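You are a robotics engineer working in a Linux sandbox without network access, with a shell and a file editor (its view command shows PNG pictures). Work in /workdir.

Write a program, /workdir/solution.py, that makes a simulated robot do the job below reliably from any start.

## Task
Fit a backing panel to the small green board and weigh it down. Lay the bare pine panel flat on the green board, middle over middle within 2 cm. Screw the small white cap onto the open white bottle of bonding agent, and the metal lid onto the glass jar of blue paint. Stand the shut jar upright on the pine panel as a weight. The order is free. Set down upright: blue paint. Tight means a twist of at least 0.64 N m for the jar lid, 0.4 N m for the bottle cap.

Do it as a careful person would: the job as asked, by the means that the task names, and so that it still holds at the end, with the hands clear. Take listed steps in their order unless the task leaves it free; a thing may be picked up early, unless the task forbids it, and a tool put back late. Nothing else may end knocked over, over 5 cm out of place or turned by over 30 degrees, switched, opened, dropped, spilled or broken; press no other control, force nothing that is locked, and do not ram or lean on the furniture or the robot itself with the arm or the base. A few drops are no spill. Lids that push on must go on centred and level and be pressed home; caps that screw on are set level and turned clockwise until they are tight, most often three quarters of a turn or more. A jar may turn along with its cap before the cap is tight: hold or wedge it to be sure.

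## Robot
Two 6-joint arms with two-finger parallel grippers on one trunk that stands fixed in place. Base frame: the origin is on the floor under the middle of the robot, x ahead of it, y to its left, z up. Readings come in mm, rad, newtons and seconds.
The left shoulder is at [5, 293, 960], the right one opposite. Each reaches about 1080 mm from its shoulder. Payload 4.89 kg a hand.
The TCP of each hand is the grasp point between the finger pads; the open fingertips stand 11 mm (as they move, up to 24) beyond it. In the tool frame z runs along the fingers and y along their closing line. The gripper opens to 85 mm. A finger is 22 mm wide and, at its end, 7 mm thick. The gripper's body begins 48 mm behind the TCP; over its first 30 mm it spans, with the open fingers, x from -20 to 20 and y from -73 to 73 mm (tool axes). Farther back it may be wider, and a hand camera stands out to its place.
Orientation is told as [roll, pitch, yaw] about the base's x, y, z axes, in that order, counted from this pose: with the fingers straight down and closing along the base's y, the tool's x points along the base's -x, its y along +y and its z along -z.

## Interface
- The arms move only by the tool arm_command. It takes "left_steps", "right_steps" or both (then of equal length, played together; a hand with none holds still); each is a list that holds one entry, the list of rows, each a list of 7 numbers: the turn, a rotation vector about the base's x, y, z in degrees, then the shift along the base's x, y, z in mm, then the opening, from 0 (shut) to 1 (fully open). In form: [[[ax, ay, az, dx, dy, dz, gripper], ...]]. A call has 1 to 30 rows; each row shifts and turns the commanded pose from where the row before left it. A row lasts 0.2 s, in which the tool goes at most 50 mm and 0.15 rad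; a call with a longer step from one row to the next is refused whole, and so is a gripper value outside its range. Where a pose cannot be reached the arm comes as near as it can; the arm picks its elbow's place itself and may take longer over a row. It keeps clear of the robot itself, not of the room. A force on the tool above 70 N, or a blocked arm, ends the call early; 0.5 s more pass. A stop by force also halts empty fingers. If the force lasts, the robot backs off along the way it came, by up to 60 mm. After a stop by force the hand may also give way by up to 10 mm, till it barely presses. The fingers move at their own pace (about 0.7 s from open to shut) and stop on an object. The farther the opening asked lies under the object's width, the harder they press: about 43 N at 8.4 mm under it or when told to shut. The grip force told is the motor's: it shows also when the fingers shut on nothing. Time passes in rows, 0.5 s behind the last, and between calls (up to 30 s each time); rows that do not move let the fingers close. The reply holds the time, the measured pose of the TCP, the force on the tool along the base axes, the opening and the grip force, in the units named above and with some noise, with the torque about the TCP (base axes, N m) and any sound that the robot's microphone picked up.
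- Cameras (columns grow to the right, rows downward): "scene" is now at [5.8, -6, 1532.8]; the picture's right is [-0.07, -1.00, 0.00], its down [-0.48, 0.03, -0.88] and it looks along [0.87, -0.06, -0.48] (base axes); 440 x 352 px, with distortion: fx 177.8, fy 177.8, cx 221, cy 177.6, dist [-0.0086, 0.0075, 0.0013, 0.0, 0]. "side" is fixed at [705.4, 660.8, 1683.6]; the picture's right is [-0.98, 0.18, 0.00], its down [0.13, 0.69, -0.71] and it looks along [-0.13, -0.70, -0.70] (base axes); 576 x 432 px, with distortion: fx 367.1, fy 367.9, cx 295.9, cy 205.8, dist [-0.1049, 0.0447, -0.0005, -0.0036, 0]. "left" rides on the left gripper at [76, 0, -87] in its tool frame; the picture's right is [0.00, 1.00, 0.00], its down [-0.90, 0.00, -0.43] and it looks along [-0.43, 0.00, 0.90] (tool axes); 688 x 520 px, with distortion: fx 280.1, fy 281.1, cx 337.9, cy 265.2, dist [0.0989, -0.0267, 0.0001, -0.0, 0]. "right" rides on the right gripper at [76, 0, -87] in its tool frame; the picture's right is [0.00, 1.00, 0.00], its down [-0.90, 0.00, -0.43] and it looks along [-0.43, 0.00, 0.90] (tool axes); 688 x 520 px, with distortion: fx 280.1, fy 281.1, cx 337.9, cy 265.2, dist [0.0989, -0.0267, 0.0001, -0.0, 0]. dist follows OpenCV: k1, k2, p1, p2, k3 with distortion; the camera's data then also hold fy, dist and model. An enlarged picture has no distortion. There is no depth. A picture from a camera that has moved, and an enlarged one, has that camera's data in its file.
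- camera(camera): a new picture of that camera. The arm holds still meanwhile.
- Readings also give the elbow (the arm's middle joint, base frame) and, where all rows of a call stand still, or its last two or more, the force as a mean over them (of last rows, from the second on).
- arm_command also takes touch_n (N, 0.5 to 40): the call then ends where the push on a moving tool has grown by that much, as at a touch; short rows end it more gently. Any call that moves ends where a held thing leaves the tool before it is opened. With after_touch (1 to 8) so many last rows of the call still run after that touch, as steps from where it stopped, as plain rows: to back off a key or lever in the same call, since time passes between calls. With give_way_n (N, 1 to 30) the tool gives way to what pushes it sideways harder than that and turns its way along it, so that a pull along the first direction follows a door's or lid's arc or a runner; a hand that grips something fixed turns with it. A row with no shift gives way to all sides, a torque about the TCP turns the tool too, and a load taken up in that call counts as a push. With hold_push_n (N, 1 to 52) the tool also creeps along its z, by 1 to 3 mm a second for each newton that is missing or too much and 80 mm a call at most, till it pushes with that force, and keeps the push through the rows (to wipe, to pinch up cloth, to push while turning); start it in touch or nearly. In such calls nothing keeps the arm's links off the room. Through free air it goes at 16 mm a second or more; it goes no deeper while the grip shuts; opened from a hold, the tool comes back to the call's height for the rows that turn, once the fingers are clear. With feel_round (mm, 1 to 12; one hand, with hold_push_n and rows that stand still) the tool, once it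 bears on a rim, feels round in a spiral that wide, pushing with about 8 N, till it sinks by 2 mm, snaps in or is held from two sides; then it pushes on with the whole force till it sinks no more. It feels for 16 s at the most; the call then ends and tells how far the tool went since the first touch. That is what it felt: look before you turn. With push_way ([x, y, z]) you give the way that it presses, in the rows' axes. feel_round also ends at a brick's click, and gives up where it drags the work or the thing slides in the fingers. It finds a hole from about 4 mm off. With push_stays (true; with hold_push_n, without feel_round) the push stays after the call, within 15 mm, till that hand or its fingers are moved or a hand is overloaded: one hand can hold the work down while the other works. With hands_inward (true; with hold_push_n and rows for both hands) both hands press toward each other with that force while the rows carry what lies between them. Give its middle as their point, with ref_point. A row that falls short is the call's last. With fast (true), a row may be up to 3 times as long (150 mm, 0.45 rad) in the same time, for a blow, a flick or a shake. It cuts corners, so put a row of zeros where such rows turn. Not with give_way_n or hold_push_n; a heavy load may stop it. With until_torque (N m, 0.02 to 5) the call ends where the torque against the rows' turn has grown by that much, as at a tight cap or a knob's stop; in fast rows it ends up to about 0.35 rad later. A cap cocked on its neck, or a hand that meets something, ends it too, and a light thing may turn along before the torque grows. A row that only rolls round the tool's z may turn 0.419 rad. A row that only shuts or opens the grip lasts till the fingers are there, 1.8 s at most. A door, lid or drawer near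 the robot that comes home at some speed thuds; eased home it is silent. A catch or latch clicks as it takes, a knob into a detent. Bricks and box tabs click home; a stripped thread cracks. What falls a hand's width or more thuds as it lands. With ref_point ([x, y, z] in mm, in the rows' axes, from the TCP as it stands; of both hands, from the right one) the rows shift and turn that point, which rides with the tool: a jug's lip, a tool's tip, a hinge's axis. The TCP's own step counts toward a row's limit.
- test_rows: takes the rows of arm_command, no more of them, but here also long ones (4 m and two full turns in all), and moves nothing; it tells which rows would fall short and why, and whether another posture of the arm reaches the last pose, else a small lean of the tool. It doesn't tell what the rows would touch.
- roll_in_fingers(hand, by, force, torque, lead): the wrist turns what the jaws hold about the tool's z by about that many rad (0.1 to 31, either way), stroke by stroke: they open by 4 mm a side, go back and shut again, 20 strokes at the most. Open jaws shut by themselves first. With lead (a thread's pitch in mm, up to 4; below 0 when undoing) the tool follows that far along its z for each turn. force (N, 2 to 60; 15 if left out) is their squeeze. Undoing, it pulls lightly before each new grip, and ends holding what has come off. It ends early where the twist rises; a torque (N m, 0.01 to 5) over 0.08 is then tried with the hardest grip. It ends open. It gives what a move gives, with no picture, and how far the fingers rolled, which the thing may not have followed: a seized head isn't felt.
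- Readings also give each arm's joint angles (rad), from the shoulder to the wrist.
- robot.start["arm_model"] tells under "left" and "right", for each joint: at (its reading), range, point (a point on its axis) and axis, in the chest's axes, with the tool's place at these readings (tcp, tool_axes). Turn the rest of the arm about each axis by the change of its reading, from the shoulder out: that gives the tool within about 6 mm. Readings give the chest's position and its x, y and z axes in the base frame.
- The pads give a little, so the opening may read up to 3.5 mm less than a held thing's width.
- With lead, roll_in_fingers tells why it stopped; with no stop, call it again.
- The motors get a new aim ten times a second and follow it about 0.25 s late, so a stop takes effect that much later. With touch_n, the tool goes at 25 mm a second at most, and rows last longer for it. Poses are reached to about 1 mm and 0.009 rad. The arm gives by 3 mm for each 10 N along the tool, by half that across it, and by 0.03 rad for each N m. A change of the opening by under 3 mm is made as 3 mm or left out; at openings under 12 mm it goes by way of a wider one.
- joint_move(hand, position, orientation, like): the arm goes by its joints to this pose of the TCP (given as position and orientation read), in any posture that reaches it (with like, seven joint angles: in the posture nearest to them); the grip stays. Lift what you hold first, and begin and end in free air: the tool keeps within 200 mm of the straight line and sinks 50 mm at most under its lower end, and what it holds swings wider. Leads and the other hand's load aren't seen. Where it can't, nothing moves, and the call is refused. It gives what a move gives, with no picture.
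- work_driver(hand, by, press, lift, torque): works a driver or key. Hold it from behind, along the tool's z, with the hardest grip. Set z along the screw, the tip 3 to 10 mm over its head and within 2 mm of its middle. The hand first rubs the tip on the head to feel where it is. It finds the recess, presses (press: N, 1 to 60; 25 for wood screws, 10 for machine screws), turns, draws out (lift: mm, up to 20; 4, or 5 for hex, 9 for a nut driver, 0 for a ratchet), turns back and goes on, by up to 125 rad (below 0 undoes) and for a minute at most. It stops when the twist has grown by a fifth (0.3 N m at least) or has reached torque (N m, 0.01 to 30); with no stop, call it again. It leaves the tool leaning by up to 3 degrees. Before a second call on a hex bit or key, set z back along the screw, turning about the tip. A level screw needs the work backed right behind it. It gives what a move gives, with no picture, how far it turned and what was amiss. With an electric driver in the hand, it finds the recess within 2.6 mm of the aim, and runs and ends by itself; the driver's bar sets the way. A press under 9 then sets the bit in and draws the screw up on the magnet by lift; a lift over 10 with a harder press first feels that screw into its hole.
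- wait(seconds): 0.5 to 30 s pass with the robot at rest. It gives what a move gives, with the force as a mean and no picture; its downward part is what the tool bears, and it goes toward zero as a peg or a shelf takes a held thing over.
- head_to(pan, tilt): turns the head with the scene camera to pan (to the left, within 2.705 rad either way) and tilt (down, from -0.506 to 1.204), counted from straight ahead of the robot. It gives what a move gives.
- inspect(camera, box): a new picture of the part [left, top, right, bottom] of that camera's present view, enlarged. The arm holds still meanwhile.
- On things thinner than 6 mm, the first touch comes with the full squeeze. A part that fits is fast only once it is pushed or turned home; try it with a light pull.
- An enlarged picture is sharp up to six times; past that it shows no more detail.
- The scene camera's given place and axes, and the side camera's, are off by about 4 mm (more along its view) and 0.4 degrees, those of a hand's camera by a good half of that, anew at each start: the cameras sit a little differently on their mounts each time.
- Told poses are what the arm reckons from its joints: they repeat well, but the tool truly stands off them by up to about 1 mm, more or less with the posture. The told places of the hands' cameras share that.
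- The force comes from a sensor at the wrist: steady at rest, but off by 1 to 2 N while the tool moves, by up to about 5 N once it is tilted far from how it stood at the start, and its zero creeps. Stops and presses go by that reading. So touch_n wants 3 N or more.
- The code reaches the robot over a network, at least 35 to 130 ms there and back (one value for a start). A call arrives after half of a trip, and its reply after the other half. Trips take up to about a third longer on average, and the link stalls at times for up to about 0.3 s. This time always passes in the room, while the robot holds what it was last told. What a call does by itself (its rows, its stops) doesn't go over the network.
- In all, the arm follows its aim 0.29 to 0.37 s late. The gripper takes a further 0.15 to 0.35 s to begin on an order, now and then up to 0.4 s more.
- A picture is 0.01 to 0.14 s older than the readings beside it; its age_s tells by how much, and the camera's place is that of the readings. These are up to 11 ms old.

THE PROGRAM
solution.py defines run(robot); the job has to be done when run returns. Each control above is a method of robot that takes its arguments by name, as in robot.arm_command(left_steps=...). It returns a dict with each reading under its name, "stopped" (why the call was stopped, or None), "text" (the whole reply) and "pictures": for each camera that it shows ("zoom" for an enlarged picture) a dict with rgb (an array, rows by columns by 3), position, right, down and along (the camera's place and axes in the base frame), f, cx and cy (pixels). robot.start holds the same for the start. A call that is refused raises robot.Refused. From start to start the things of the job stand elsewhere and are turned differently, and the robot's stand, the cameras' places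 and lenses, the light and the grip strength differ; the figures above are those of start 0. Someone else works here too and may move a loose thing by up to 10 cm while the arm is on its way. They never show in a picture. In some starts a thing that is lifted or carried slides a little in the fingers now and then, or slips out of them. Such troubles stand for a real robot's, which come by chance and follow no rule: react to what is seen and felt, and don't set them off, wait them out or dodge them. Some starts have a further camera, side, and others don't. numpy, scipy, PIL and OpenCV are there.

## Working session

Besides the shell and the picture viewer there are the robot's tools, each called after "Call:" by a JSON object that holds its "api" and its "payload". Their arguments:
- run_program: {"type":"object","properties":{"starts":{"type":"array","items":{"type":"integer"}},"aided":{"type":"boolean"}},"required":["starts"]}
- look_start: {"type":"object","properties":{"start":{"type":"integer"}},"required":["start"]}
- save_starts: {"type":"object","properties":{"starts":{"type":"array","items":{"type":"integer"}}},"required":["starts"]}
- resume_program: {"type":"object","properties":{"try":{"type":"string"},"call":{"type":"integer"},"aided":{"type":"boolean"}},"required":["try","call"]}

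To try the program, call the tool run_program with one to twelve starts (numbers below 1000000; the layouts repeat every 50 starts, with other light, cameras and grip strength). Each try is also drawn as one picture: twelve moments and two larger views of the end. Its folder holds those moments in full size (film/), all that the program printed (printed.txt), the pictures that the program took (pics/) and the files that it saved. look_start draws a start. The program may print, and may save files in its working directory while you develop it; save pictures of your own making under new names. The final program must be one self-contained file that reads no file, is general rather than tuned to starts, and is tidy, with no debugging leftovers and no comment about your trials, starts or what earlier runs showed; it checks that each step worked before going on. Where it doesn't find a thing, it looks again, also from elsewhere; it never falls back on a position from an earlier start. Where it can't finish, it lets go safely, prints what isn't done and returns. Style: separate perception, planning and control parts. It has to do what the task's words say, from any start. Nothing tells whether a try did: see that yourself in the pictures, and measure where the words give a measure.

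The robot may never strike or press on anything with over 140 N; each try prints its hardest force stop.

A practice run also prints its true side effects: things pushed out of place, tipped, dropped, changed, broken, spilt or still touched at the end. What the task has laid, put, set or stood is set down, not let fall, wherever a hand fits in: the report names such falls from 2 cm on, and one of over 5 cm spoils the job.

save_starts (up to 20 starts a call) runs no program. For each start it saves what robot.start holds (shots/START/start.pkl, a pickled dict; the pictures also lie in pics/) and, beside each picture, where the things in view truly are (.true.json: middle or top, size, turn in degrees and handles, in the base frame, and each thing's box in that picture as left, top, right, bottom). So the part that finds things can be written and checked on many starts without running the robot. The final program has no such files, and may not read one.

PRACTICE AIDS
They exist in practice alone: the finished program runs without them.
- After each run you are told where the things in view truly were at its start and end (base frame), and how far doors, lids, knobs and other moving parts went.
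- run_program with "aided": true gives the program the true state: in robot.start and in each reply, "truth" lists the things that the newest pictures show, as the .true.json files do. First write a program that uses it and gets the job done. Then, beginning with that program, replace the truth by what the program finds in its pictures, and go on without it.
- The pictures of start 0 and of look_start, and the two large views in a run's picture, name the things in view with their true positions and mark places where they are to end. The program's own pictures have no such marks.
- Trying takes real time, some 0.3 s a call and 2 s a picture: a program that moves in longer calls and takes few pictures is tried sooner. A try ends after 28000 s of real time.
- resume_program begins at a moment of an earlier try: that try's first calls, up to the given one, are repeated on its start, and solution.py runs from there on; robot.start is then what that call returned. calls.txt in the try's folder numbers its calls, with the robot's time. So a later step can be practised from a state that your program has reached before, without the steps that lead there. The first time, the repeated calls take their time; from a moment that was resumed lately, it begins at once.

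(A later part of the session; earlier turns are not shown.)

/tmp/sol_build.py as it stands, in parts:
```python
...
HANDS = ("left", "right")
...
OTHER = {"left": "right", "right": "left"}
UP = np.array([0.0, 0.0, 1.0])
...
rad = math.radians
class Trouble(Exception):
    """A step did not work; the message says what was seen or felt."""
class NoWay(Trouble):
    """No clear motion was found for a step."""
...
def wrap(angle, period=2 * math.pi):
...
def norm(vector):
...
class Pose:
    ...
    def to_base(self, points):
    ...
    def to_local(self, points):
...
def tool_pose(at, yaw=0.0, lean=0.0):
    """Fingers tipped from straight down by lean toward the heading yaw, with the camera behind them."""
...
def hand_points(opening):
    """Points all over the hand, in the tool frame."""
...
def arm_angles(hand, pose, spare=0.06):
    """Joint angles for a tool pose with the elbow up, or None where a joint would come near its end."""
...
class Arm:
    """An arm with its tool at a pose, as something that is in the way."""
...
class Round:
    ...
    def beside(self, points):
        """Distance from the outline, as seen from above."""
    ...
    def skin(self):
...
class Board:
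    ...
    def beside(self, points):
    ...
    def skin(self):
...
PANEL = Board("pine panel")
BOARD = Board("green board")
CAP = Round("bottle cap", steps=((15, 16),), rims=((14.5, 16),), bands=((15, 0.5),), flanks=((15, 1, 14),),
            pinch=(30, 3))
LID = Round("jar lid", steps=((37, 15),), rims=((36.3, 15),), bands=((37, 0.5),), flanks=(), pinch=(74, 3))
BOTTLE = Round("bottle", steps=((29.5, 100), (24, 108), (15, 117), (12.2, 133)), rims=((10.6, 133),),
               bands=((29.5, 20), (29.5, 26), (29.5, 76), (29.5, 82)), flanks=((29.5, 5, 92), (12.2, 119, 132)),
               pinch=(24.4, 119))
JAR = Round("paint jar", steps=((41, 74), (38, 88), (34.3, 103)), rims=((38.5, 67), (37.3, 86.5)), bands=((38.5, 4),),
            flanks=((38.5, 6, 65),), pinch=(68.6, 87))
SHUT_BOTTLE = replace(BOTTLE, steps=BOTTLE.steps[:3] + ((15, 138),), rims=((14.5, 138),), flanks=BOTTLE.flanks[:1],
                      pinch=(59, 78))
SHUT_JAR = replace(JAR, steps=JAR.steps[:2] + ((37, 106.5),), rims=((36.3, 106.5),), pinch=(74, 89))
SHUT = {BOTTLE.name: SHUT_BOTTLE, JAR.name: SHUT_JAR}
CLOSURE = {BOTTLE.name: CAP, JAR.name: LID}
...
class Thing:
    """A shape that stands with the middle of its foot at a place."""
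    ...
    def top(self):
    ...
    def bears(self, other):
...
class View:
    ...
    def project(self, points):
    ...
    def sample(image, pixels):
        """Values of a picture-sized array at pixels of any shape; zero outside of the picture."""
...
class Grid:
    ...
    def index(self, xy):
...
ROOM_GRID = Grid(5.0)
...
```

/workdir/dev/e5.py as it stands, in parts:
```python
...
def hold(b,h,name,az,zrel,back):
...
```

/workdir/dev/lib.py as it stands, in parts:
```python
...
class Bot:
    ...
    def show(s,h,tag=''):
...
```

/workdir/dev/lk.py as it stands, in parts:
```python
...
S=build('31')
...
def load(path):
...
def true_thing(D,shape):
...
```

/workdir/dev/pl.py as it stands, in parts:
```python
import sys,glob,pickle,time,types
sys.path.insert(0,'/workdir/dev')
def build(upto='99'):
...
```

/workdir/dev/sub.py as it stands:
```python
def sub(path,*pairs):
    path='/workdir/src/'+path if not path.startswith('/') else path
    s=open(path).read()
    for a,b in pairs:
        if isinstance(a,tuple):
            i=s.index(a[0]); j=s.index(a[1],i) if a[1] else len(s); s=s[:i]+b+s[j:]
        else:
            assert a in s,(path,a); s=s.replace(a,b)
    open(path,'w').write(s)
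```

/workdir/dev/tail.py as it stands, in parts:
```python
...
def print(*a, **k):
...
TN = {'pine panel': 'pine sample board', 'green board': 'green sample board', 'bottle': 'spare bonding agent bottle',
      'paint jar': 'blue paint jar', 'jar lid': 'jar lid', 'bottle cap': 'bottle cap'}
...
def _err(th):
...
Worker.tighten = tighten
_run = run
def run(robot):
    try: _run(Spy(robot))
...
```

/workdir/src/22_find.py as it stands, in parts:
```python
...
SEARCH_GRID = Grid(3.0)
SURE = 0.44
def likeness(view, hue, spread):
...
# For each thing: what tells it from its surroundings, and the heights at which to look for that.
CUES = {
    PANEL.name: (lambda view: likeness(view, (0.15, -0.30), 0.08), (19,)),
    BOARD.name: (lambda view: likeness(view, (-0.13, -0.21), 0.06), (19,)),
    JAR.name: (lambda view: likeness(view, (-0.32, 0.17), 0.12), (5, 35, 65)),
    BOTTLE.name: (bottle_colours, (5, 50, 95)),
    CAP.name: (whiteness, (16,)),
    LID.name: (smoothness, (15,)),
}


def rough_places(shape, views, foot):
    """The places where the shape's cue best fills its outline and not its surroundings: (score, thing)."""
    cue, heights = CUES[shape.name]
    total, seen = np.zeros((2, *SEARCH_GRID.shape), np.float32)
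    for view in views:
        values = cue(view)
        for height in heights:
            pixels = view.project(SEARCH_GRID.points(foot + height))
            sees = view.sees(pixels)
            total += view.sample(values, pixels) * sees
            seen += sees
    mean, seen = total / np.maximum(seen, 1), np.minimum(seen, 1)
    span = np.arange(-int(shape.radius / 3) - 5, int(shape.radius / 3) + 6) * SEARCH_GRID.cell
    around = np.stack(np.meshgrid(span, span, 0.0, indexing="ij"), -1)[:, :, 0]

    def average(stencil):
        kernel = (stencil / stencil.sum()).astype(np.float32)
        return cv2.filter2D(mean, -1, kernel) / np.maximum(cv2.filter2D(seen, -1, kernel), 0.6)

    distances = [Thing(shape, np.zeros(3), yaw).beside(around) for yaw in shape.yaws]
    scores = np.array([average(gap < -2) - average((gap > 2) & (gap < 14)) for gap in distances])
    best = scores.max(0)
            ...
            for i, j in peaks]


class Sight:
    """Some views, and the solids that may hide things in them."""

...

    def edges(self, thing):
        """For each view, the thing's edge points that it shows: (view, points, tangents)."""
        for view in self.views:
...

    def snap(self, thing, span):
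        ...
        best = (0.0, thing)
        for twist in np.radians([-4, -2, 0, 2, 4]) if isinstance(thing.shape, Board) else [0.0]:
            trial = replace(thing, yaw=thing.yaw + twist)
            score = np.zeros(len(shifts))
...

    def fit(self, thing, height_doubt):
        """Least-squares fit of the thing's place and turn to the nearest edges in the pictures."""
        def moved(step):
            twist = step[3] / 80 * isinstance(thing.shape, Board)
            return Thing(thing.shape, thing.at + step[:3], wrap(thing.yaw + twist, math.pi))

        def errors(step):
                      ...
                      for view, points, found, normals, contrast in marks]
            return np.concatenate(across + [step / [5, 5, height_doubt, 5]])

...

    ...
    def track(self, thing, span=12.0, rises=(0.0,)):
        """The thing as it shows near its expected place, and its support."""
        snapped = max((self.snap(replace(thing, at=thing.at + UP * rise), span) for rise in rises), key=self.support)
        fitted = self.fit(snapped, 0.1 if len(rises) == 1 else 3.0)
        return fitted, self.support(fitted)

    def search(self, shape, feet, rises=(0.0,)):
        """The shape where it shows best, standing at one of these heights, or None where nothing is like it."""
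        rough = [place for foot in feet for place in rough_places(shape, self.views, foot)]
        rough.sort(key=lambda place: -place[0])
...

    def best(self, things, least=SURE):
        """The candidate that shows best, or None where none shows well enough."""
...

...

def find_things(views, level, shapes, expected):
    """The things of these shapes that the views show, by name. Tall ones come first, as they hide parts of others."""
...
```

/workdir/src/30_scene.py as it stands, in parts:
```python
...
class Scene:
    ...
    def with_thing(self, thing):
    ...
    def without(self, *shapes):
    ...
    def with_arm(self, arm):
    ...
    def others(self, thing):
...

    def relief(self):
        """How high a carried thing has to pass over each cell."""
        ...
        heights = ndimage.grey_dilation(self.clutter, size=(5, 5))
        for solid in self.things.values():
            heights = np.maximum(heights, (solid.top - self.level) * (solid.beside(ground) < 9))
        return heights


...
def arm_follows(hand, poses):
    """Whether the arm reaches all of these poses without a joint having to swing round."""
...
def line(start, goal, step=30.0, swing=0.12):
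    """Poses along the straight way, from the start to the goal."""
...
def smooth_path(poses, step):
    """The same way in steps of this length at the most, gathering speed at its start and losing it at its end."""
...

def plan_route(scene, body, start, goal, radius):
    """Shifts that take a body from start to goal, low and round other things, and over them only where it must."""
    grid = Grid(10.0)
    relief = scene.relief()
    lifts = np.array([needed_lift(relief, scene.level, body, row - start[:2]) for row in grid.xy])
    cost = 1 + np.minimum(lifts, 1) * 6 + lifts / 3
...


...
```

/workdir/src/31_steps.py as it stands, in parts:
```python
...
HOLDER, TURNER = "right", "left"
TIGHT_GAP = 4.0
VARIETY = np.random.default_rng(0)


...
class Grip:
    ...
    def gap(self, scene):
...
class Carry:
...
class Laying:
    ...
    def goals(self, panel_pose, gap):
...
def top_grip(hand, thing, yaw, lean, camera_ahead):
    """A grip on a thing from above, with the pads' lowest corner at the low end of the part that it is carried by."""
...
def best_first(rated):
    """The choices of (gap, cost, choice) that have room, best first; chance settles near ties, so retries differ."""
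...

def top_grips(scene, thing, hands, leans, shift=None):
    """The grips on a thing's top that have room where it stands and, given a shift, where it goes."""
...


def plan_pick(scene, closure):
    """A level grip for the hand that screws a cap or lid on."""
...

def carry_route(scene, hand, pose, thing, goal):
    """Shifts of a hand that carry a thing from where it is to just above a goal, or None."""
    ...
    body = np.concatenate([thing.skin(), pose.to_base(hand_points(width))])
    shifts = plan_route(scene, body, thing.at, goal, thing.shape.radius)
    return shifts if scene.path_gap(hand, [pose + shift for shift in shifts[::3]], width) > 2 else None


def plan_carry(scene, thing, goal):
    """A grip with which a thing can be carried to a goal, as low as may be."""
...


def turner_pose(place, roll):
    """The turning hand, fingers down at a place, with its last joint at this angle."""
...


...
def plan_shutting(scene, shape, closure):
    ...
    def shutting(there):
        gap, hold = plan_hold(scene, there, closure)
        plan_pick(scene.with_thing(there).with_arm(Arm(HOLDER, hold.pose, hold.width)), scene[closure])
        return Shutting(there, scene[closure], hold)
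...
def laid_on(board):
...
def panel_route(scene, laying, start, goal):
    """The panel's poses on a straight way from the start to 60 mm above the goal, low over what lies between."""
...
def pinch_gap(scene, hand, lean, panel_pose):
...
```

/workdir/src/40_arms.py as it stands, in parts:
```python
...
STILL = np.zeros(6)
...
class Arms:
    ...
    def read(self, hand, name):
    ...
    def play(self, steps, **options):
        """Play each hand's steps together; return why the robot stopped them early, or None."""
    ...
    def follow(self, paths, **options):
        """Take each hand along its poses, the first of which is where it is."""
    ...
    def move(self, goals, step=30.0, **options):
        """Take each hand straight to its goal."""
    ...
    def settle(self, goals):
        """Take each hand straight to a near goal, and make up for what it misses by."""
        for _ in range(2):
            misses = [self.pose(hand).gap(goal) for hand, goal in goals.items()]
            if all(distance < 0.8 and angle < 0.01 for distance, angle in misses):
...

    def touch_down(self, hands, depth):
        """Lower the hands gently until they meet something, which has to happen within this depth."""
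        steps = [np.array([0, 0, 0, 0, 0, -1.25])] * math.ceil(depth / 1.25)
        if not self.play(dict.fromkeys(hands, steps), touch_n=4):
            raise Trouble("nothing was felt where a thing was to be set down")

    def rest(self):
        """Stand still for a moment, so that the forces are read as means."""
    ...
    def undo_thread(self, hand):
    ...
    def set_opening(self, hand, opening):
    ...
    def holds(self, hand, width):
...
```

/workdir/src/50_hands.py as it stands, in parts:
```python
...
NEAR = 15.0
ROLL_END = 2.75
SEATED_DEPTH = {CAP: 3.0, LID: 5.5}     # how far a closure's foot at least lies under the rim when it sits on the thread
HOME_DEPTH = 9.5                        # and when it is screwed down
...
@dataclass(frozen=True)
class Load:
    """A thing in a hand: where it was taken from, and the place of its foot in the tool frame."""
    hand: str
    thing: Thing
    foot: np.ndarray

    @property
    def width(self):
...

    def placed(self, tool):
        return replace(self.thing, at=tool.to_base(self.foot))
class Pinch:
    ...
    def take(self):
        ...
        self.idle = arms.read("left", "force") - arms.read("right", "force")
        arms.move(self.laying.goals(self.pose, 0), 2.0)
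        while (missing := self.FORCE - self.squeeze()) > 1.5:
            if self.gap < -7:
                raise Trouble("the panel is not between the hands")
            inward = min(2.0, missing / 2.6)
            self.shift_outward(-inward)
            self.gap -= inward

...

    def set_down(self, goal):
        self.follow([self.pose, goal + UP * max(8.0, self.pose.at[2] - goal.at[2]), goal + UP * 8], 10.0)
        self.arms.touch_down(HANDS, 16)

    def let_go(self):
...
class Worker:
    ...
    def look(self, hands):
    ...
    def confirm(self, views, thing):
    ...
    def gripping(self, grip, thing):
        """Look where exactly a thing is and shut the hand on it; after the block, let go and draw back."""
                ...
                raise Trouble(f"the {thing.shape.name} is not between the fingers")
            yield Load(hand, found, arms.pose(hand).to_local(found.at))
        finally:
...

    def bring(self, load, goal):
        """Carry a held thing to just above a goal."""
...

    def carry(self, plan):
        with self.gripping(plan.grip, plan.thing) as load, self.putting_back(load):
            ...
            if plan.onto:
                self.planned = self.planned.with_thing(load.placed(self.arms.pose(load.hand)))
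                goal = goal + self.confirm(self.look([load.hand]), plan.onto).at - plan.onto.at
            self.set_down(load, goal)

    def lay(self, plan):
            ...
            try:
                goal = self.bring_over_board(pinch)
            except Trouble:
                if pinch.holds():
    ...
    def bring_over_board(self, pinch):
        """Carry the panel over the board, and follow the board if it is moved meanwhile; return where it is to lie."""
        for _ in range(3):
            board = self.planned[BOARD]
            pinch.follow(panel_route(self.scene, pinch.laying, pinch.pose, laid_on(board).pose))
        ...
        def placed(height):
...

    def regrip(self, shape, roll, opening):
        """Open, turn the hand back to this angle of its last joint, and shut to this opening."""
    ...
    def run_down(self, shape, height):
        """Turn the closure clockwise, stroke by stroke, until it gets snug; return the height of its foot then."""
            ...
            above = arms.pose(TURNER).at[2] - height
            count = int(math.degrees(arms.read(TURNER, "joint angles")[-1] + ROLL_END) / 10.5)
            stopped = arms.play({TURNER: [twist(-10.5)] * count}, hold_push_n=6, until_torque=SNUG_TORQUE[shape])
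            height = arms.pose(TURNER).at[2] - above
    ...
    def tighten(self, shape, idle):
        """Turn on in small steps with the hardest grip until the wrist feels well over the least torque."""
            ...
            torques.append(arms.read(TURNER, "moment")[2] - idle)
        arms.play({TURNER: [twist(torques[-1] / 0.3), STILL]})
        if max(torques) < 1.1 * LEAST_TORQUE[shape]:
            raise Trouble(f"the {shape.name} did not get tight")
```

```bash
cd /workdir && grep -h -i -E "sound|crack|thud|click" runs/014_*/log.txt | grep -o "\['.*" | sort | uniq -c | head; cat > /tmp/ed.py <<'EOF'
import sys; sys.path.insert(0,'/workdir/dev')
from sub import sub
sub('22_find.py',
 ('''    def fit(self, thing, height_doubt):
        """Least-squares fit of the thing's place and turn to the nearest edges in the pictures."""
        def moved(step):
            twist = step[3] / 80 * isinstance(thing.shape, Board)
            return Thing(thing.shape, thing.at + step[:3], wrap(thing.yaw + twist, math.pi))
''','''    def fit(self, thing, may_rise):
        """Least-squares fit of the thing's place and turn to the nearest edges in the pictures."""
        def moved(step):
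            spin = step[3] / 80 * isinstance(thing.shape, Board)
            return Thing(thing.shape, thing.at + step[:3] * [1, 1, may_rise], wrap(thing.yaw + spin, math.pi))
'''),
 ("step / [5, 5, height_doubt, 5]","step / [5, 5, 3, 5]"),
 ("fitted = self.fit(snapped, 0.1 if len(rises) == 1 else 3.0)","fitted = self.fit(snapped, may_rise=len(rises) > 1)"),
 ("for twist in np.radians([-4, -2, 0, 2, 4])","for spin in np.radians([-4, -2, 0, 2, 4])"),("yaw=thing.yaw + twist","yaw=thing.yaw + spin"),
 ('''    span = np.arange(-int(shape.radius / 3) - 5, int(shape.radius / 3) + 6) * SEARCH_GRID.cell
    around = np.stack(np.meshgrid(span, span, 0.0, indexing="ij"), -1)[:, :, 0]
''',''),
 ("    distances = [Thing(shape, np.zeros(3), yaw).beside(around) for yaw in shape.yaws]\n","    distances = [outline_distances(shape, yaw) for yaw in shape.yaws]\n"),
 ('''def rough_places(''','''def outline_distances(shape, yaw):
    """Distances from the shape's outline on a patch of the search grid around it."""
    span = np.arange(-int(shape.radius / 3) - 5, int(shape.radius / 3) + 6) * SEARCH_GRID.cell
    return Thing(shape, np.zeros(3), yaw).beside(np.stack(np.meshgrid(span, span, 0.0, indexing="ij"), -1)[:, :, 0])


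def rough_places('''),
 (("    def best(self, things","def find_things("),'''    def best(self, things):
        """The candidate that shows best, or None where none shows well enough."""
        best = max(filter(None, things), key=self.support, default=None)
        return best if best and self.support(best) > SURE else None

    def locate(self, thing):
        """The thing near its expected place, or elsewhere on the same level if it shows better there, or None."""
        return self.best([self.track(thing)[0], self.search(thing.shape, [thing.at[2]])])

    def board_under(self, panel, level):
        """The board that the panel lies on, by how much of its green top shows; with none, it is right underneath."""
        points = SEARCH_GRID.points(level + BOARD.height)
        evidence = np.full(SEARCH_GRID.shape, -np.inf, np.float32)
        for view in self.views:
            shown = view.clear.copy()
            for solid in self.solids:
                cv2.fillConvexPoly(shown, cv2.convexHull(view.project(solid.skin()).astype(np.int32)), 0.0)
            pixels = view.project(points)
            green = view.sample(CUES[BOARD.name][0](view), pixels) - 0.3
            sees = view.sample(cv2.erode(shown, np.ones((5, 5))), pixels) > 0.99
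            evidence = np.where(sees, np.maximum(evidence, green), evidence)
        evidence = np.nan_to_num(evidence, neginf=0.0)
        spins = np.radians(np.arange(-90, 90, 3))
        scores = np.array([cv2.filter2D(evidence, -1, (outline_distances(BOARD, panel.yaw + spin) < 0).astype(np.float32))
                           - 20 * abs(spin) for spin in spins])
        scores -= 0.5 * np.linalg.norm(SEARCH_GRID.xy - panel.at[:2], axis=2)
        k, i, j = np.unravel_index(scores.argmax(), scores.shape)
        return Thing(BOARD, np.append(SEARCH_GRID.xy[i, j], level), wrap(panel.yaw + spins[k], math.pi))


def find_thing(views, level, shape, expected, others):
    """A thing on the counter, on one of the others, or where it is expected; None where it does not show."""
    sight, panel = Sight(views, others.values()), others.get(PANEL.name)
    if shape is BOARD and panel and abs(panel.at[2] - level - BOARD.height) < 5:
        return sight.board_under(panel, level)
    feet = {PANEL: (0, BOARD.height, 75), SHUT_JAR: (0, BOARD.height + PANEL.height)}.get(shape, (0,))
    rises = (-6, -3, 0, 3, 6) if shape is PANEL else (0,)
    thing = sight.best([sight.search(shape, level + np.array(feet), rises),
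                        expected and sight.track(replace(expected, shape=shape), rises=rises)[0]])
    if thing is None and shape in CLOSURE.values():
        tops = [Thing(shape, other.at + UP * (other.shape.height - 9 * isinstance(other.shape, Round)))
                for other in others.values() if isinstance(other.shape, Board) or CLOSURE.get(other.shape.name) is shape]
        thing = Sight(views).best([Sight(views).track(top, span=20, rises=(-3, 0, 4, 9))[0] for top in tops]
                                  + [sight.search(shape, [top.at[2]]) for top in tops])
    return thing


'''))
sub('30_scene.py',
 (('    def relief(self):','        for solid in self.things.values():\n            heights'),'''    def relief(self, *arms):
        """How high a carried thing has to pass over each cell, with the hands of these arms in the way too."""
        ground, hands = ROOM_GRID.points(self.level), np.zeros(ROOM_GRID.shape)
        for arm in arms:
            points = arm.tool.to_base(hand_points(arm.opening))
            points = points[points[:, 0] > ROOM_GRID.LOW[0]]
            np.maximum.at(hands, ROOM_GRID.index(points), points[:, 2] - self.level)
        heights = np.maximum(ndimage.grey_dilation(self.clutter, size=(5, 5)), ndimage.grey_dilation(hands, size=(9, 9)))
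'''),
 ("def plan_route(scene, body, start, goal, radius):","def plan_route(scene, hand, body, start, goal, radius):"),
 ("    relief = scene.relief()\n    lifts","    relief = scene.relief(scene.arms[OTHER[hand]])\n    lifts"),
)
sub('31_steps.py',
 ("TIGHT_GAP = 4.0\n","TIGHT_GAP = 4.0\nROLL_END = 2.75\n"),
 ("plan_route(scene, body,","plan_route(scene, hand, body,"),
 (("def top_grips(","def carry_route("),'''def top_grips(scene, thing, goal, hands, leans, roll=0.0):
    """The grips that have room both where a thing stands and where it goes, best with the last joint near roll."""
    scene, rated = scene.without(thing.shape), []
    for hand, lean, yaw, camera_ahead in itertools.product(hands, leans, range(-180, 180, 15), (False, True)):
        grip = top_grip(hand, thing, rad(yaw), rad(lean), camera_ahead)
        there = grip + (goal - thing.at)
        if (lean or not camera_ahead) and arm_follows(hand, line(grip.pose, there.pose, 150)):
            angles = arm_angles(hand, grip.pose)
            strain = 0.5 * abs(angles[5] - roll) + 2 * abs(angles[4] - math.pi / 2) + 8 * max(0.0, 0.8 - angles[2])
            rated.append((min(grip.gap(scene), there.gap(scene)), lean / 15 + 5 * camera_ahead + strain, grip))
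    return best_first(rated)


'''),
 (("def plan_carry(","def turner_pose("),'''def lowest_carry(scene, thing, goal, grips):
    """The first of these grips with which a thing can be carried low to a goal, or else the least high."""
    best = None
    for grip in grips[:8]:
        shifts = carry_route(scene, grip.hand, grip.pose, thing, goal)
        if shifts is not None:
            excess = shifts[:, 2].max() - max(0.0, goal[2] - thing.at[2])
            if excess < 35:
                return Carry(thing, grip, goal)
            if best is None or excess < best[0] - 10:
                best = (excess, grip)
    if best is None:
        raise NoWay(f"no way to carry the {thing.shape.name}")
    return Carry(thing, best[1], goal)


def plan_carry(scene, thing, goal):
    return lowest_carry(scene, thing, goal, top_grips(scene, thing, goal, HANDS, [0, 15, 30, 45]))


def plan_fetching(scene, closure, container):
    """The turning hand's carry of a cap or lid to above the neck, level and with room to turn clockwise."""
    goal = container.at + UP * (container.shape.height + 16)
    around = scene.without(*(other.shape for other in scene.others(closure) if other.bears(closure)))
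    return lowest_carry(scene, closure, goal, top_grips(around, closure, goal, [TURNER], [0], ROLL_END))


'''),
 ("plan_pick(scene.with_thing(there).with_arm(Arm(HOLDER, hold.pose, hold.width)), scene[closure])","plan_fetching(scene.with_thing(there).with_arm(Arm(HOLDER, hold.pose, hold.width)), scene[closure], there)"),
)
sub('40_arms.py',
 (("    def touch_down(","    def rest("),'''    def touch_down(self, hands, depth):
        """Lower the hands gently until they meet something; return whether they did within this depth."""
        steps = [np.array([0, 0, 0, 0, 0, -1.25])] * math.ceil(depth / 1.25)
        return bool(self.play(dict.fromkeys(hands, steps), touch_n=4))

'''))
sub('50_hands.py',
 ("ROLL_END = 2.75\n",""),
 (('class Load:','    def placed(self, tool)'),'''class Load:
    """A thing in a grip: where it was taken from, and the place of its foot in the tool frame."""
    grip: Grip
    thing: Thing
    foot: np.ndarray

'''),
 ("yield Load(hand, found,","yield Load(grip, found,"),
 ('''        arms.move(self.laying.goals(self.pose, 0), 2.0)
        while''','''        arms.move(self.laying.goals(self.pose, 0), 2.0)
        self.press()

    def press(self):
        self.gap = 0.0
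        self.arms.rest()
        while'''),
 ('''        self.arms.touch_down(HANDS, 16)
''','''        height = self.arms.pose("left").at[2]
        touched = self.arms.touch_down(HANDS, 16)
        self.pose += UP * (self.arms.pose("left").at[2] - height)
        return touched
'''),
 ('''    def set_down(self, goal):
        self.follow''','''    def set_down(self, goal):
        """Lower the panel to a goal; return whether it has met something there."""
        self.follow'''),
 (("    def bring(self","    def carry(self"),'''    def holds(self, load):
        return self.arms.holds(load.grip.hand, load.grip.width)

    def bring(self, load, goal):
        """Carry a held thing to just above a goal."""
        hand = load.grip.hand
        pose = self.arms.pose(hand)
        shifts = carry_route(self.scene, hand, pose, load.placed(pose), goal)
        if shifts is None:
            raise NoWay(f"no way to carry the {load.thing.shape.name}")
        self.arms.follow({hand: smooth_path([pose] + [pose + shift for shift in shifts], 16.0)})
        if not self.holds(load):
            raise Trouble(f"the {load.thing.shape.name} has slipped out")
        self.planned = self.planned.with_thing(load.placed(self.arms.pose(hand)))

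    def set_down(self, load, goal):
        """Lower a held thing until it touches, and a little more, so that the hand no longer bears its weight."""
        arms, hand = self.arms, load.grip.hand
        arms.move({hand: arms.pose(hand) + (goal + UP * 10 - load.placed(arms.pose(hand)).at)}, 10.0)
        if not arms.touch_down([hand], 20):
            raise Trouble(f"nothing was felt under the {load.thing.shape.name}")
        arms.move({hand: arms.pose(hand) + UP * -1.5})
        self.planned = self.planned.with_thing(replace(load.thing, at=goal))

    @contextmanager
    def putting_back(self, load):
        """If the block meets trouble while the thing is still held, set that down where it came from."""
        try:
            yield
        except Trouble:
            self.arms.rest()
            if self.holds(load):
                self.bring(load, load.thing.at)
                self.set_down(load, load.thing.at)
            raise

'''),
 ('''                self.planned = self.planned.with_thing(load.placed(self.arms.pose(load.hand)))
                goal = goal + self.confirm(self.look([load.hand]), plan.onto).at - plan.onto.at
''','''                goal = goal + self.confirm(self.look([plan.grip.hand]), plan.onto).at - plan.onto.at
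'''),
 (("            try:\n                goal = self.bring_over_board(pinch)","    def regrip("),'''            try:
                self.lay_on_board(pinch)
            except Trouble:
                if pinch.holds():
                    pinch.follow(panel_route(self.scene, plan, pinch.pose, origin))
                    pinch.set_down(origin)
                    self.planned = self.planned.with_thing(panel)
                raise
        finally:
            pinch.let_go()

    def lay_on_board(self, pinch):
        """Lay the held panel on the board, and follow the board if it is moved meanwhile."""
        for _ in range(4):
            board = self.planned[BOARD]
            if min(pinch_gap(self.scene, hand, lean, laid_on(board).pose) for hand, lean in pinch.laying.leans.items()) < 2:
                break
            pinch.follow(panel_route(self.scene, pinch.laying, pinch.pose, laid_on(board).pose))
            if not pinch.holds():
                raise Trouble("the panel has slipped out")
            self.planned = self.planned.with_thing(Thing(PANEL, pinch.pose.at, board.yaw))
            found = self.locate(self.look(HANDS), board)
            if norm(found.at - board.at) < NEAR:
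                panel = laid_on(found)
                touched = pinch.set_down(panel.pose)
                self.planned = self.planned.with_thing(panel)
                board = Sight(self.look(HANDS), self.planned.others(board)).board_under(panel, self.planned.level)
                if touched and norm(board.at - found.at) < 10:
                    return
                self.planned = self.planned.with_thing(board)
                pinch.press()
        raise Trouble("the green board has been moved")

    def shut(self, plan):
        shape = plan.closure.shape
        with self.gripping(plan.hold, plan.container) as held:
            container = held.thing
            fetch = plan_fetching(self.scene, plan.closure, container)
            with self.gripping(fetch.grip, plan.closure) as closure:
                if container.bears(closure.thing):
                    self.unscrew()
                with self.putting_back(closure):
                    self.bring(closure, fetch.goal)
                    idle = self.arms.read(TURNER, "moment")[2]
                    height = self.set_on(container, closure)
                self.planned = self.planned.without(shape)
                if container.top - self.run_down(shape, height) < HOME_DEPTH:
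                    raise Trouble(f"the {shape.name} has jammed before it was down")
                self.tighten(shape, idle)
        self.planned = self.planned.with_thing(replace(container, shape=SHUT[container.shape.name]))

    def unscrew(self):
        """Free a closure that sits badly on its container."""
        self.arms.undo_thread(TURNER)
        self.arms.set_opening(TURNER, 0)
        self.arms.move({TURNER: self.arms.pose(TURNER) + UP * 15}, 2.0, touch_n=10)

    def set_on(self, container, closure):
        """Set the closure, held above the neck, down so that it sits on the thread; return the height of its foot."""
        arms, shape, views = self.arms, closure.thing.shape, self.look([TURNER])
        tool = views[0].tool
        held, support = Sight(views).track(closure.placed(tool), span=6, rises=(-4, -2, 0, 2, 4))
        foot = tool.to_local(held.at) if support > SURE else closure.foot
        neck = self.confirm(views, container).at + UP * container.shape.height
        above = tool_pose(neck + UP * 5, math.atan2(-tool.axes[1, 0], -tool.axes[0, 0]))

        def depth():
            return neck[2] - arms.pose(TURNER).to_base(foot)[2]

        arms.settle({TURNER: above + above.axes @ -foot})
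        if arms.touch_down([TURNER], 20) and depth() < SEATED_DEPTH[shape]:
            arms.play({TURNER: [STILL] * 3}, hold_push_n=8, feel_round=4)
        if not SEATED_DEPTH[shape] < depth() < 14 or not self.holds(closure):
            raise Trouble(f"the {shape.name} does not sit on the neck")
        return neck[2] - depth()

'''),
 ("            count = int(math.degrees(arms.read(TURNER, \"joint angles\")[-1] + ROLL_END) / 10.5)\n","            count = max(1, int(math.degrees(arms.read(TURNER, \"joint angles\")[-1] + ROLL_END) / 10.5))\n"),
 ("        arms.play({TURNER: [twist(torques[-1] / 0.3), STILL]})\n",""),
)
sub('40_arms.py',("        for _ in range(2):\n            misses","        for _ in range(3):\n            misses"))
sub('/workdir/dev/tail.py',("_run = run\n","""_bu = Sight.board_under
def board_under(self, panel, level):
    r = _bu(self, panel, level)
    if len(self.views) <= 2: print(f"  under {r.at - panel.at} {_err(r)}")
    return r
Sight.board_under = board_under
_run = run\n"""))
EOF
python /tmp/ed.py && dev/build.sh debug && cat > dev/f5.py <<'EOF'
# rerun find_things on saved surveys: errors against truth
from lk import *
import glob,sys
SH={(s.name,s.height):s for s in (S.PANEL,S.BOARD,S.CAP,S.LID,S.BOTTLE,S.JAR,S.SHUT_BOTTLE,S.SHUT_JAR)}
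E={}
for p in sorted(glob.glob(sys.argv[1])):
    views,D=load(p); shapes=[SH[k] for k in D['shapes']]
    if len(sys.argv)>2: shapes=[s for s in shapes if s not in (S.CAP,S.LID)]
    th=S.find_things(views,D['level'],shapes,{})
    for s in shapes:
        if TN[s.name] not in D['truth']: continue
        t=true_thing(D,s); tag=s.name+('*' if s in S.SHUT.values() else '')
        if s.name not in th: print(p[9:],'missing',tag,t.at); continue
        e=th[s.name].at-t.at; E.setdefault(tag,[]).append(e)
        if np.abs(e).max()>4: print(p[9:],tag,e,t.at)
for k,e in E.items(): print(k,len(e),'rms',np.sqrt((np.array(e)**2).mean(0)),'max',np.abs(e).max(0))
EOF
cd dev && cd .. && time python dev/f5.py 'runs/014_*/*survey.pkl' x
```

```text
      1 ['heard: thud']
1895 solution.py
start101/171_survey.pkl missing pine panel [687. 315. 929.]
start101/171_survey.pkl missing green board [685. 314. 910.]
start101/196_survey.pkl missing paint jar* [687. 315. 948.]
start101/249_survey.pkl missing pine panel [687. 315. 929.]
start101/249_survey.pkl missing green board [685. 314. 910.]
start101/272_survey.pkl missing paint jar* [687. 315. 948.]
start102/292_survey.pkl missing pine panel [684. 300. 929.]
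start102/292_survey.pkl missing green board [684. 298. 910.]
start102/315_survey.pkl missing pine panel [684. 300. 929.]
start102/315_survey.pkl missing green board [684. 298. 910.]
start105/098_survey.pkl green board [5.   3.   0.93] [682. 242. 910.]
start105/128_survey.pkl green board [8.   3.   0.93] [682. 242. 910.]
start105/178_survey.pkl green board [8.   3.   0.93] [682. 242. 910.]
start105/202_survey.pkl green board [8.   3.   0.93] [682. 242. 910.]
start105/253_survey.pkl green board [8.   3.   0.93] [682. 242. 910.]
start105/277_survey.pkl green board [8.   3.   0.93] [682. 242. 910.]
start105/307_survey.pkl green board [5.   3.   0.93] [682. 242. 910.]
start105/338_survey.pkl green board [5.   0.   0.93] [682. 242. 910.]
start105/369_survey.pkl green board [8.   3.   0.93] [682. 242. 910.]
start105/399_survey.pkl green board [ 5.   -3.    0.93] [682. 242. 910.]
start106/134_survey.pkl missing paint jar* [637. 287. 948.]
start106/158_survey.pkl missing paint jar* [651. 301. 948.]
start106/181_survey.pkl missing paint jar* [651. 301. 948.]
start106/229_survey.pkl missing paint jar* [651. 301. 948.]
start106/252_survey.pkl missing paint jar* [651. 301. 948.]
start107/096_survey.pkl green board [ 4. -6. -0.] [698. 242. 910.]
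start109/321_survey.pkl missing paint jar* [632. 296. 948.]
start110/137_survey.pkl missing paint jar* [669. 276. 948.]
start110/161_survey.pkl missing paint jar* [669. 276. 948.]
start110/213_survey.pkl missing paint jar* [669. 276. 948.]
start110/237_survey.pkl missing paint jar* [669. 276. 948.]
start112/136_survey.pkl missing pine panel [693. 317. 929.]
start112/136_survey.pkl missing green board [692. 319. 910.]
start112/160_survey.pkl missing pine panel [693. 317. 929.]
start112/160_survey.pkl missing green board [692. 319. 910.]
start112/211_survey.pkl missing pine panel [693. 317. 929.]
start112/211_survey.pkl missing green board [692. 319. 910.]
start113/171_survey.pkl green board [ 4.   -5.    0.16] [650. 250. 910.]
start113/197_survey.pkl green board [ 4.   -5.    0.16] [650. 250. 910.]
start113/248_survey.pkl green board [ 4.   -5.    0.16] [650. 250. 910.]
start113/272_survey.pkl green board [ 4.   -5.    0.16] [650. 250. 910.]
start113/306_survey.pkl green board [ 1.   -5.    0.16] [650. 250. 910.]
start113/340_survey.pkl green board [ 1.   -5.    0.16] [650. 250. 910.]
bottle 80 rms [0.67 0.74 0.55] max [1.86 1.8  1.14]
paint jar 56 rms [1.02 0.73 0.5 ] max [1.72 1.79 1.14]
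pine panel 113 rms [0.55 0.64 0.54] max [1.17 1.44 1.28]
green board 113 rms [2.69 2.42 0.57] max [8.   6.   1.14]
paint jar* 52 rms [0.72 0.85 0.69] max [1.3  1.77 1.14]
bottle* 40 rms [0.52 0.85 0.64] max [1.12 2.14 1.14]
real	8m15.342s
user	8m7.177s
sys	0m2.921s
```

```bash
cd /workdir && awk '/^SURVEY #11[0-9]/{p=1} /^SURVEY #134/{p=0} p' runs/014_start106/log.txt | sed -n '8,32p' | cut -c1-140; cat > /tmp/ed.py <<'EOF'
import sys; sys.path.insert(0,'/workdir/dev')
from sub import sub
sub('22_find.py',
 (("CUES = {","def outline_distances"),'''CUES = {
    PANEL: (lambda view: likeness(view, (0.15, -0.30), 0.08), (19,)),
    BOARD: (lambda view: likeness(view, (-0.13, -0.21), 0.06), (19,)),
    JAR: (lambda view: likeness(view, (-0.32, 0.17), 0.12), (5, 35, 65)),
    SHUT_JAR: (smoothness, (106,)),
    BOTTLE: (bottle_colours, (5, 50, 95)),
    SHUT_BOTTLE: (bottle_colours, (5, 50, 95)),
    CAP: (whiteness, (16,)),
    LID: (smoothness, (15,)),
}


'''),
 (("def rough_places(","class Sight:"),''),
 ('''    def edges(self, thing):
        """For each view''','''    def cue_maps(self, cue, heights):
        """For each view and height: the cue on the search grid, and where it shows past hands and solids."""
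        for view in self.views:
            values, shown = cue(view), view.clear.copy()
            for solid in self.solids:
                cv2.fillConvexPoly(shown, cv2.convexHull(view.project(solid.skin()).astype(np.int32)), 0.0)
            shown = cv2.erode(shown, np.ones((5, 5)))
            for height in heights:
                pixels = view.project(SEARCH_GRID.points(height))
                yield view.sample(values, pixels), view.sample(shown, pixels) > 0.99

    def rough_places(self, shape, foot):
        """The places where the shape's cue best fills its outline and not its surroundings: (score, thing)."""
        cue, heights = CUES[shape]
        values, shows = map(np.array, zip(*self.cue_maps(cue, foot + np.array(heights))))
        mean, seen = (values * shows).sum(0) / np.maximum(shows.sum(0), 1), shows.any(0).astype(float)

        def average(stencil):
            kernel = stencil / stencil.sum()
            return cv2.filter2D(mean, -1, kernel) / np.maximum(cv2.filter2D(seen, -1, kernel), 0.6)

        distances = [outline_distances(shape, yaw) for yaw in shape.yaws]
        scores = np.array([average(gap < -2) - average((gap > 2) & (gap < 14)) for gap in distances])
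        best = scores.max(0)
        peaks = np.argwhere((best == ndimage.maximum_filter(best, 9)) & (best > 0.12))
        return [(best[i, j], Thing(shape, np.append(SEARCH_GRID.xy[i, j], foot), shape.yaws[scores[:, i, j].argmax()]))
                for i, j in peaks]

    def edges(self, thing):
        """For each view'''),
 ("rough_places(shape, self.views, foot)]","self.rough_places(shape, foot)]"),
 (("        points = SEARCH_GRID.points(level + BOARD.height)","        spins ="),'''        green, shows = map(np.array, zip(*self.cue_maps(CUES[BOARD][0], [level + BOARD.height])))
        evidence = ((green * shows).max(0) - 0.3) * shows.any(0)
'''),
 ("(outline_distances(BOARD, panel.yaw + spin) < 0).astype(np.float32))","1.0 * (outline_distances(BOARD, panel.yaw + spin) < 0))"),
)
EOF
python /tmp/ed.py; sed -i 's/^for p in sorted(glob.glob(sys.argv\[1\])):/for p in sorted(sum((glob.glob(g) for g in sys.argv[1].split(",")),[])):/' dev/f5.py; (python dev/f5.py 'runs/014_start101/[12]*survey.pkl,runs/014_start102/[23]*survey.pkl,runs/014_start106/[12]*survey.pkl' x > /tmp/o1 2>&1 & python dev/f5.py 'runs/014_start110/[12]*survey.pkl,runs/014_start112/[12]*survey.pkl,runs/014_*/009_survey.pkl' > /tmp/o2 2>&1; wait); cat /tmp/o1 /tmp/o2
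```

```text
bottle 8 rms [0.51 0.53 0.51] max [0.7  0.8  0.52]
paint jar* 17 rms [0.75 0.48 0.75] max [1.16 0.78 1.14]
pine panel 17 rms [0.5  0.61 0.57] max [0.77 1.13 1.23]
green board 17 rms [1.33 1.43 0.75] max [2.   2.   1.14]
bottle* 9 rms [0.6  0.45 0.92] max [1.09 0.78 1.14]
bottle 18 rms [0.91 0.72 0.54] max [1.86 1.67 1.14]
paint jar 12 rms [0.99 0.89 0.58] max [1.72 1.79 1.14]
pine panel 21 rms [0.54 0.8  0.52] max [1.05 1.44 1.26]
green board 21 rms [1.56 1.27 0.52] max [3.   2.   1.14]
bottle cap 18 rms [0.61 0.67 0.54] max [0.98 1.34 1.14]
jar lid 12 rms [0.45 0.6  0.58] max [0.65 1.22 1.14]
paint jar* 9 rms [0.43 1.02 0.43] max [0.77 1.77 0.64]
bottle* 3 rms [0.67 0.54 0.37] max [1.12 0.82 0.64]
```

```bash
cd /workdir && awk '/STEP carry paint jar.*94[0-9]\./{p++} /^SURVEY/&&p{exit} p' runs/014_start106/log.txt | cut -c1-150; for s in 101 102 103 104 109 110 112; do awk '/STEP carry paint jar.*94[0-9]\./{p++} /^SURVEY/&&p{exit} p' runs/014_start$s/log.txt | grep -A3 'touch_n.: 4' | cut -c1-100 | sed 's/^ *#[0-9]* t[0-9]* //; s/ q.*//; s/ M[-0-9.]*//' | paste - - - - ; done
```

```text
STEP carry paint jar [948.16  62.09 911.36] -> [ 610.5 -135.   910.5] left lean 30
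   #41 t87 l25 [910.7, 73.0, 1078.7] F[-0.5, 0.3, -2.0] M-0.04 op85.2 g0.1 q-0.02   
  track paint jar moved [2.37 0.39 0.11] support 0.67 err [ 0.53 -0.52  1.48]
  track paint jar moved [-0.48  0.47  0.24] support 0.67 err [ 0.52 -0.53  1.6 ]
   #43 t88 l2 [912.6, 71.9, 1079.1] F[-0.2, 0.0, -1.9] M-0.02 op85.2 g0.1 q-0.02   
   #44 t92 l16 [947.1, 63.3, 1019.2] F[-0.4, 0.1, -1.4] M0.0 op85.2 g0.0 q-0.03 {'touch_n': 8}  
   #45 t93 l2 [947.4, 63.5, 1018.5] F[0.0, 0.3, -1.5] M-0.03 op85.2 g0.0 q-0.02   
   #46 t95 l1 [947.5, 63.7, 1018.5] F[-0.1, 0.8, -1.3] M-0.03 op66.7 g31.3 q-0.02   
   #47 t101 l28 [607.2, -133.8, 1030.4] F[-0.1, 0.5, -6.5] M-0.06 op66.7 g30.6 q0.37   
      truth:  paint jar [950.0, 63.0, 962.0] -> [610.0, -135.0, 973.0] tilt 0
   #48 t102 l2 [607.5, -134.1, 1027.6] F[0.1, 0.2, -6.7] M-0.02 op66.7 g30.7 q0.37   
   #49 t105 l16 [607.6, -133.9, 1018.2] F[-0.7, 0.1, -4.4] M-0.02 op66.7 g30.9 q0.37 {'touch_n': 4} stopped in row 11 (left hand): the force on the to
   #50 t106 l2 [607.7, -133.9, 1018.2] F[-0.7, -0.3, -2.5] M-0.01 op66.7 g30.8 q0.37   
   #51 t108 l1 [607.9, -133.9, 1018.3] F[-0.4, 0.3, -1.5] M-0.03 op70.7 g0.1 q0.37   
   #52 t109 l1 [607.9, -133.9, 1018.2] F[-0.1, 0.2, -1.5] M-0.03 op85.2 g0.1 q0.37   
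   #53 t112 l9 [574.0, -125.2, 1077.3] F[0.0, -0.1, -1.8] M-0.02 op85.2 g0.1 q0.39   
   #54 t117 l22 [399.6, 429.5, 1230.7] F[0.1, 0.0, -0.4] M0.01 op85.2 g0.1 q-0.43   
   #55 t119 l6 [600.3, 340.2, 1229.4] F[-0.3, -0.2, -0.9] M0.0 op85.2 g0.1 q-0.11 r6 [599.9, -339.5, 1229.6] F[-0.6, 0.0, 0.1] M0.02 op85.2 g0.0 q-0.1
   #58 t121 l6 [619.9, 135.3, 1230.2] F[-0.3, 0.1, -1.0] M0.0 op85.2 g0.1 q0.28 r6 [619.8, -135.0, 1230.7] F[-0.8, -0.1, 0.5] M0.02 op85.2 g0.1 q0.27 
   #61 t124 l13 [720.1, 230.6, 1149.7] F[0.2, -0.1, 0.1] M0.01 op85.2 g0.0 q-1.31 r13 [721.0, -230.2, 1149.8] F[-0.1, 0.1, 0.5] M0.01 op85.2 g0.0 q-1.
l16 [686.7, 314.3, 1060.7] F[0.0, 0.2, -4.3] op74.8 g38.8	l2 [686.8, 314.3, 1060.7] F[-0.1, 0.2, -0.3] op74.8 g39.1	l1 [686.7, 314.6, 1060.0] F[0.0, 0.5, -2.0] op79.2 g0.1	l1 [687.0, 314.8, 1061.5] F[0.3, 1.0, -0.1] op85.3 g0.4
l16 [684.5, 299.1, 1051.9] F[-0.3, -0.8, -5.0] op72.9 g37.5	l2 [684.7, 299.3, 1051.8] F[-0.5, 0.2, -0.6] op72.9 g37.3	l1 [684.8, 299.5, 1052.2] F[1.2, 1.3, 1.0] op77.2 g1.5	l1 [684.6, 299.2, 1051.8] F[0.0, -0.5, -0.3] op85.1 g0.1
l16 [651.4, 349.7, 1053.1] F[0.9, -0.4, -4.3] op73.0 g29.2	l2 [651.6, 349.5, 1053.1] F[0.4, 0.9, -0.2] op73.0 g29.8	l1 [651.7, 349.8, 1053.1] F[1.8, 1.0, -0.1] op77.4 g0.1	l1 [651.7, 349.8, 1053.1] F[1.2, -0.2, 0.4] op85.1 g0.0
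l16 [653.0, 348.8, 1052.2] F[0.2, 0.4, -4.7] op73.6 g39.4	l2 [653.1, 348.8, 1052.1] F[0.0, 0.8, -0.4] op73.6 g39.8	l1 [653.1, 348.8, 1052.2] F[0.1, 0.5, 0.8] op78.4 g0.1	l1 [653.1, 348.8, 1052.2] F[0.2, 0.4, 0.4] op85.1 g0.0
l16 [630.2, 294.9, 1052.7] F[0.0, 0.2, -5.5] op72.7 g34.8	l2 [630.0, 295.1, 1052.7] F[1.2, 0.4, -1.0] op72.7 g34.8	l1 [630.4, 295.2, 1052.7] F[1.5, 0.5, -0.2] op76.9 g0.2	l1 [630.4, 295.2, 1052.7] F[0.8, 0.2, 0.4] op84.8 g0.0
l16 [669.4, 276.2, 1052.7] F[0.0, 0.5, -5.3] op72.9 g28.3	l2 [669.4, 276.1, 1052.7] F[1.2, -0.4, -0.6] op72.9 g28.8	l1 [669.3, 276.1, 1052.9] F[0.3, 0.3, -0.1] op76.9 g0.0	l1 [669.3, 276.1, 1052.8] F[0.1, 0.2, -0.1] op85.1 g0.1
l16 [694.2, 315.7, 1053.6] F[0.7, -0.5, -5.1] op74.0 g30.5	l2 [694.2, 315.7, 1053.6] F[0.3, -0.4, -0.9] op74.0 g30.8	l1 [694.3, 315.7, 1053.7] F[0.5, -0.5, 0.0] op78.0 g0.1	l1 [694.3, 315.7, 1053.6] F[0.5, -0.2, -0.2] op84.8 g0.1
```

```bash
cd /workdir && grep -n -E "STEP carry paint|truth:  paint" runs/014_start106/log.txt | cut -c1-140; awk '/^STEP carry paint jar/{p++} /^SURVEY/&&p==2{exit} p==2' runs/014_start106/log.txt | cut -c1-130 | sed -n '5,20p';  awk '/^STEP carry paint jar/{p++} /^SURVEY/&&p==2{exit} p==2' runs/014_start101/log.txt | cut -c1-130 | sed -n '5,13p'; grep -h -E "^  (paint jar|pine)" runs/014_start10[236]/log.txt | grep -E "9(4[0-9]|2[89])\.[0-9]* *\]" | awk '{print $1,$3,$4,$5}' | uniq | head -0
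```

```text
46:STEP carry paint jar [948.16  62.09 911.36] -> [ 610.5 -135.   910.5] left lean 30
55:      truth:  paint jar [950.0, 63.0, 962.0] -> [610.0, -135.0, 973.0] tilt 0
131:STEP carry paint jar [ 610.7  -134.86  910.11] -> [650.47 301.55 948.07] left lean 0
138:      truth:  paint jar [611.0, -135.0, 961.0] -> [650.0, 262.0, 1010.0] tilt 0
141:      truth:  paint jar [650.0, 262.0, 1010.0] -> [651.0, 301.0, 1011.0] tilt 0
165:STEP carry paint jar [636.92 287.48 947.84] -> [650.57 301.57 948.2 ] left lean 0
175:      truth:  paint jar [637.0, 287.0, 999.0] -> [651.0, 301.0, 1011.0] tilt 0
   #114 t243 l16 [610.7, -135.4, 1014.4] F[0.0, -0.2, 0.4] M0.01 op85.2 g0.1 q-0.17 {'touch_n': 8}  
   #115 t244 l1 [610.8, -135.5, 1014.8] F[0.0, -0.2, 2.9] M0.01 op74.1 g30.9 q-0.17   
   #116 t251 l30 [650.4, 262.4, 1063.6] F[0.0, -0.5, -5.6] M0.0 op74.1 g30.4 q-0.75   
      truth:  paint jar [611.0, -135.0, 961.0] -> [650.0, 262.0, 1010.0] tilt 0
      truth: jar lid [611.0, -135.0, 1009.0] -> [650.0, 262.0, 1058.0] tilt 0
   #117 t253 l5 [651.2, 301.4, 1063.6] F[0.0, -0.6, -5.6] M0.0 op74.1 g30.1 q-0.82   
      truth:  paint jar [650.0, 262.0, 1010.0] -> [651.0, 301.0, 1011.0] tilt 0
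      truth: jar lid [650.0, 262.0, 1058.0] -> [651.0, 301.0, 1058.0] tilt 0
  track pine panel moved [ 0.37 -0.03 -0.18] support 0.84 err [-0.16 -0.48 -0.11] dyaw -0.1
  track pine panel moved [ 2.83 -0.47 -0.17] support 0.84 err [-0.17 -0.47 -0.1 ] dyaw -0.1
  track pine panel moved [ 0. -6.  0.] support 0.51 err [-36.   -36.     0.07] dyaw -90.0
  track pine panel moved [10.89  6.76 -0.  ] support 0.16 err [-25.11  33.76   0.07] dyaw 78.0
  track pine panel moved [-0.72 -8.91 -0.  ] support 0.20 err [-42.72  -2.91   0.07] dyaw 76.7
   #119 t254 l2 [651.3, 301.5, 1063.0] F[-0.1, -0.7, -5.5] M0.01 op74.1 g30.9 q-0.82   
   #120 t257 l16 [651.1, 301.6, 1052.7] F[-0.3, -0.4, -5.4] M0.01 op74.1 g30.2 q-0.82 {'touch_n': 4} stopped in row 12 (left hand)
   #121 t258 l2 [651.2, 301.6, 1052.7] F[-0.3, 0.1, -0.9] M0.01 op74.1 g30.4 q-0.82   
   #125 t261 l15 [608.9, -89.0, 1014.1] F[-0.4, 0.1, 0.5] M0.0 op85.3 g0.0 q-0.22 {'touch_n': 8}  
   #126 t262 l1 [608.8, -89.0, 1014.2] F[0.3, 0.8, 0.5] M-0.01 op73.9 g38.6 q-0.22   
   #127 t269 l30 [688.9, 303.6, 1063.5] F[0.3, 0.3, -5.6] M-0.01 op74.8 g38.9 q-0.81   
      truth:  paint jar [608.0, -90.0, 961.0] -> [694.0, 308.0, 1006.0] tilt 9
      truth: jar lid [608.0, -90.0, 1009.0] -> [689.0, 303.0, 1053.0] tilt 9
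   #128 t270 l3 [687.5, 315.7, 1062.9] F[0.4, 0.5, -5.5] M-0.01 op74.8 g38.5 q-0.83   
  track pine panel moved [-0.12 -0.   -0.04] support 0.69 err [ 0.64 -0.18 -0.89] dyaw -0.3
  track pine panel moved [ 4.98 -1.05  0.01] support 0.23 err [-91.02  21.95  -0.84] dyaw -11.0
  track pine panel moved [ 7.05 -4.28 -0.  ] support 0.42 err [-37.95 -32.28  -0.85] dyaw 89.7
```

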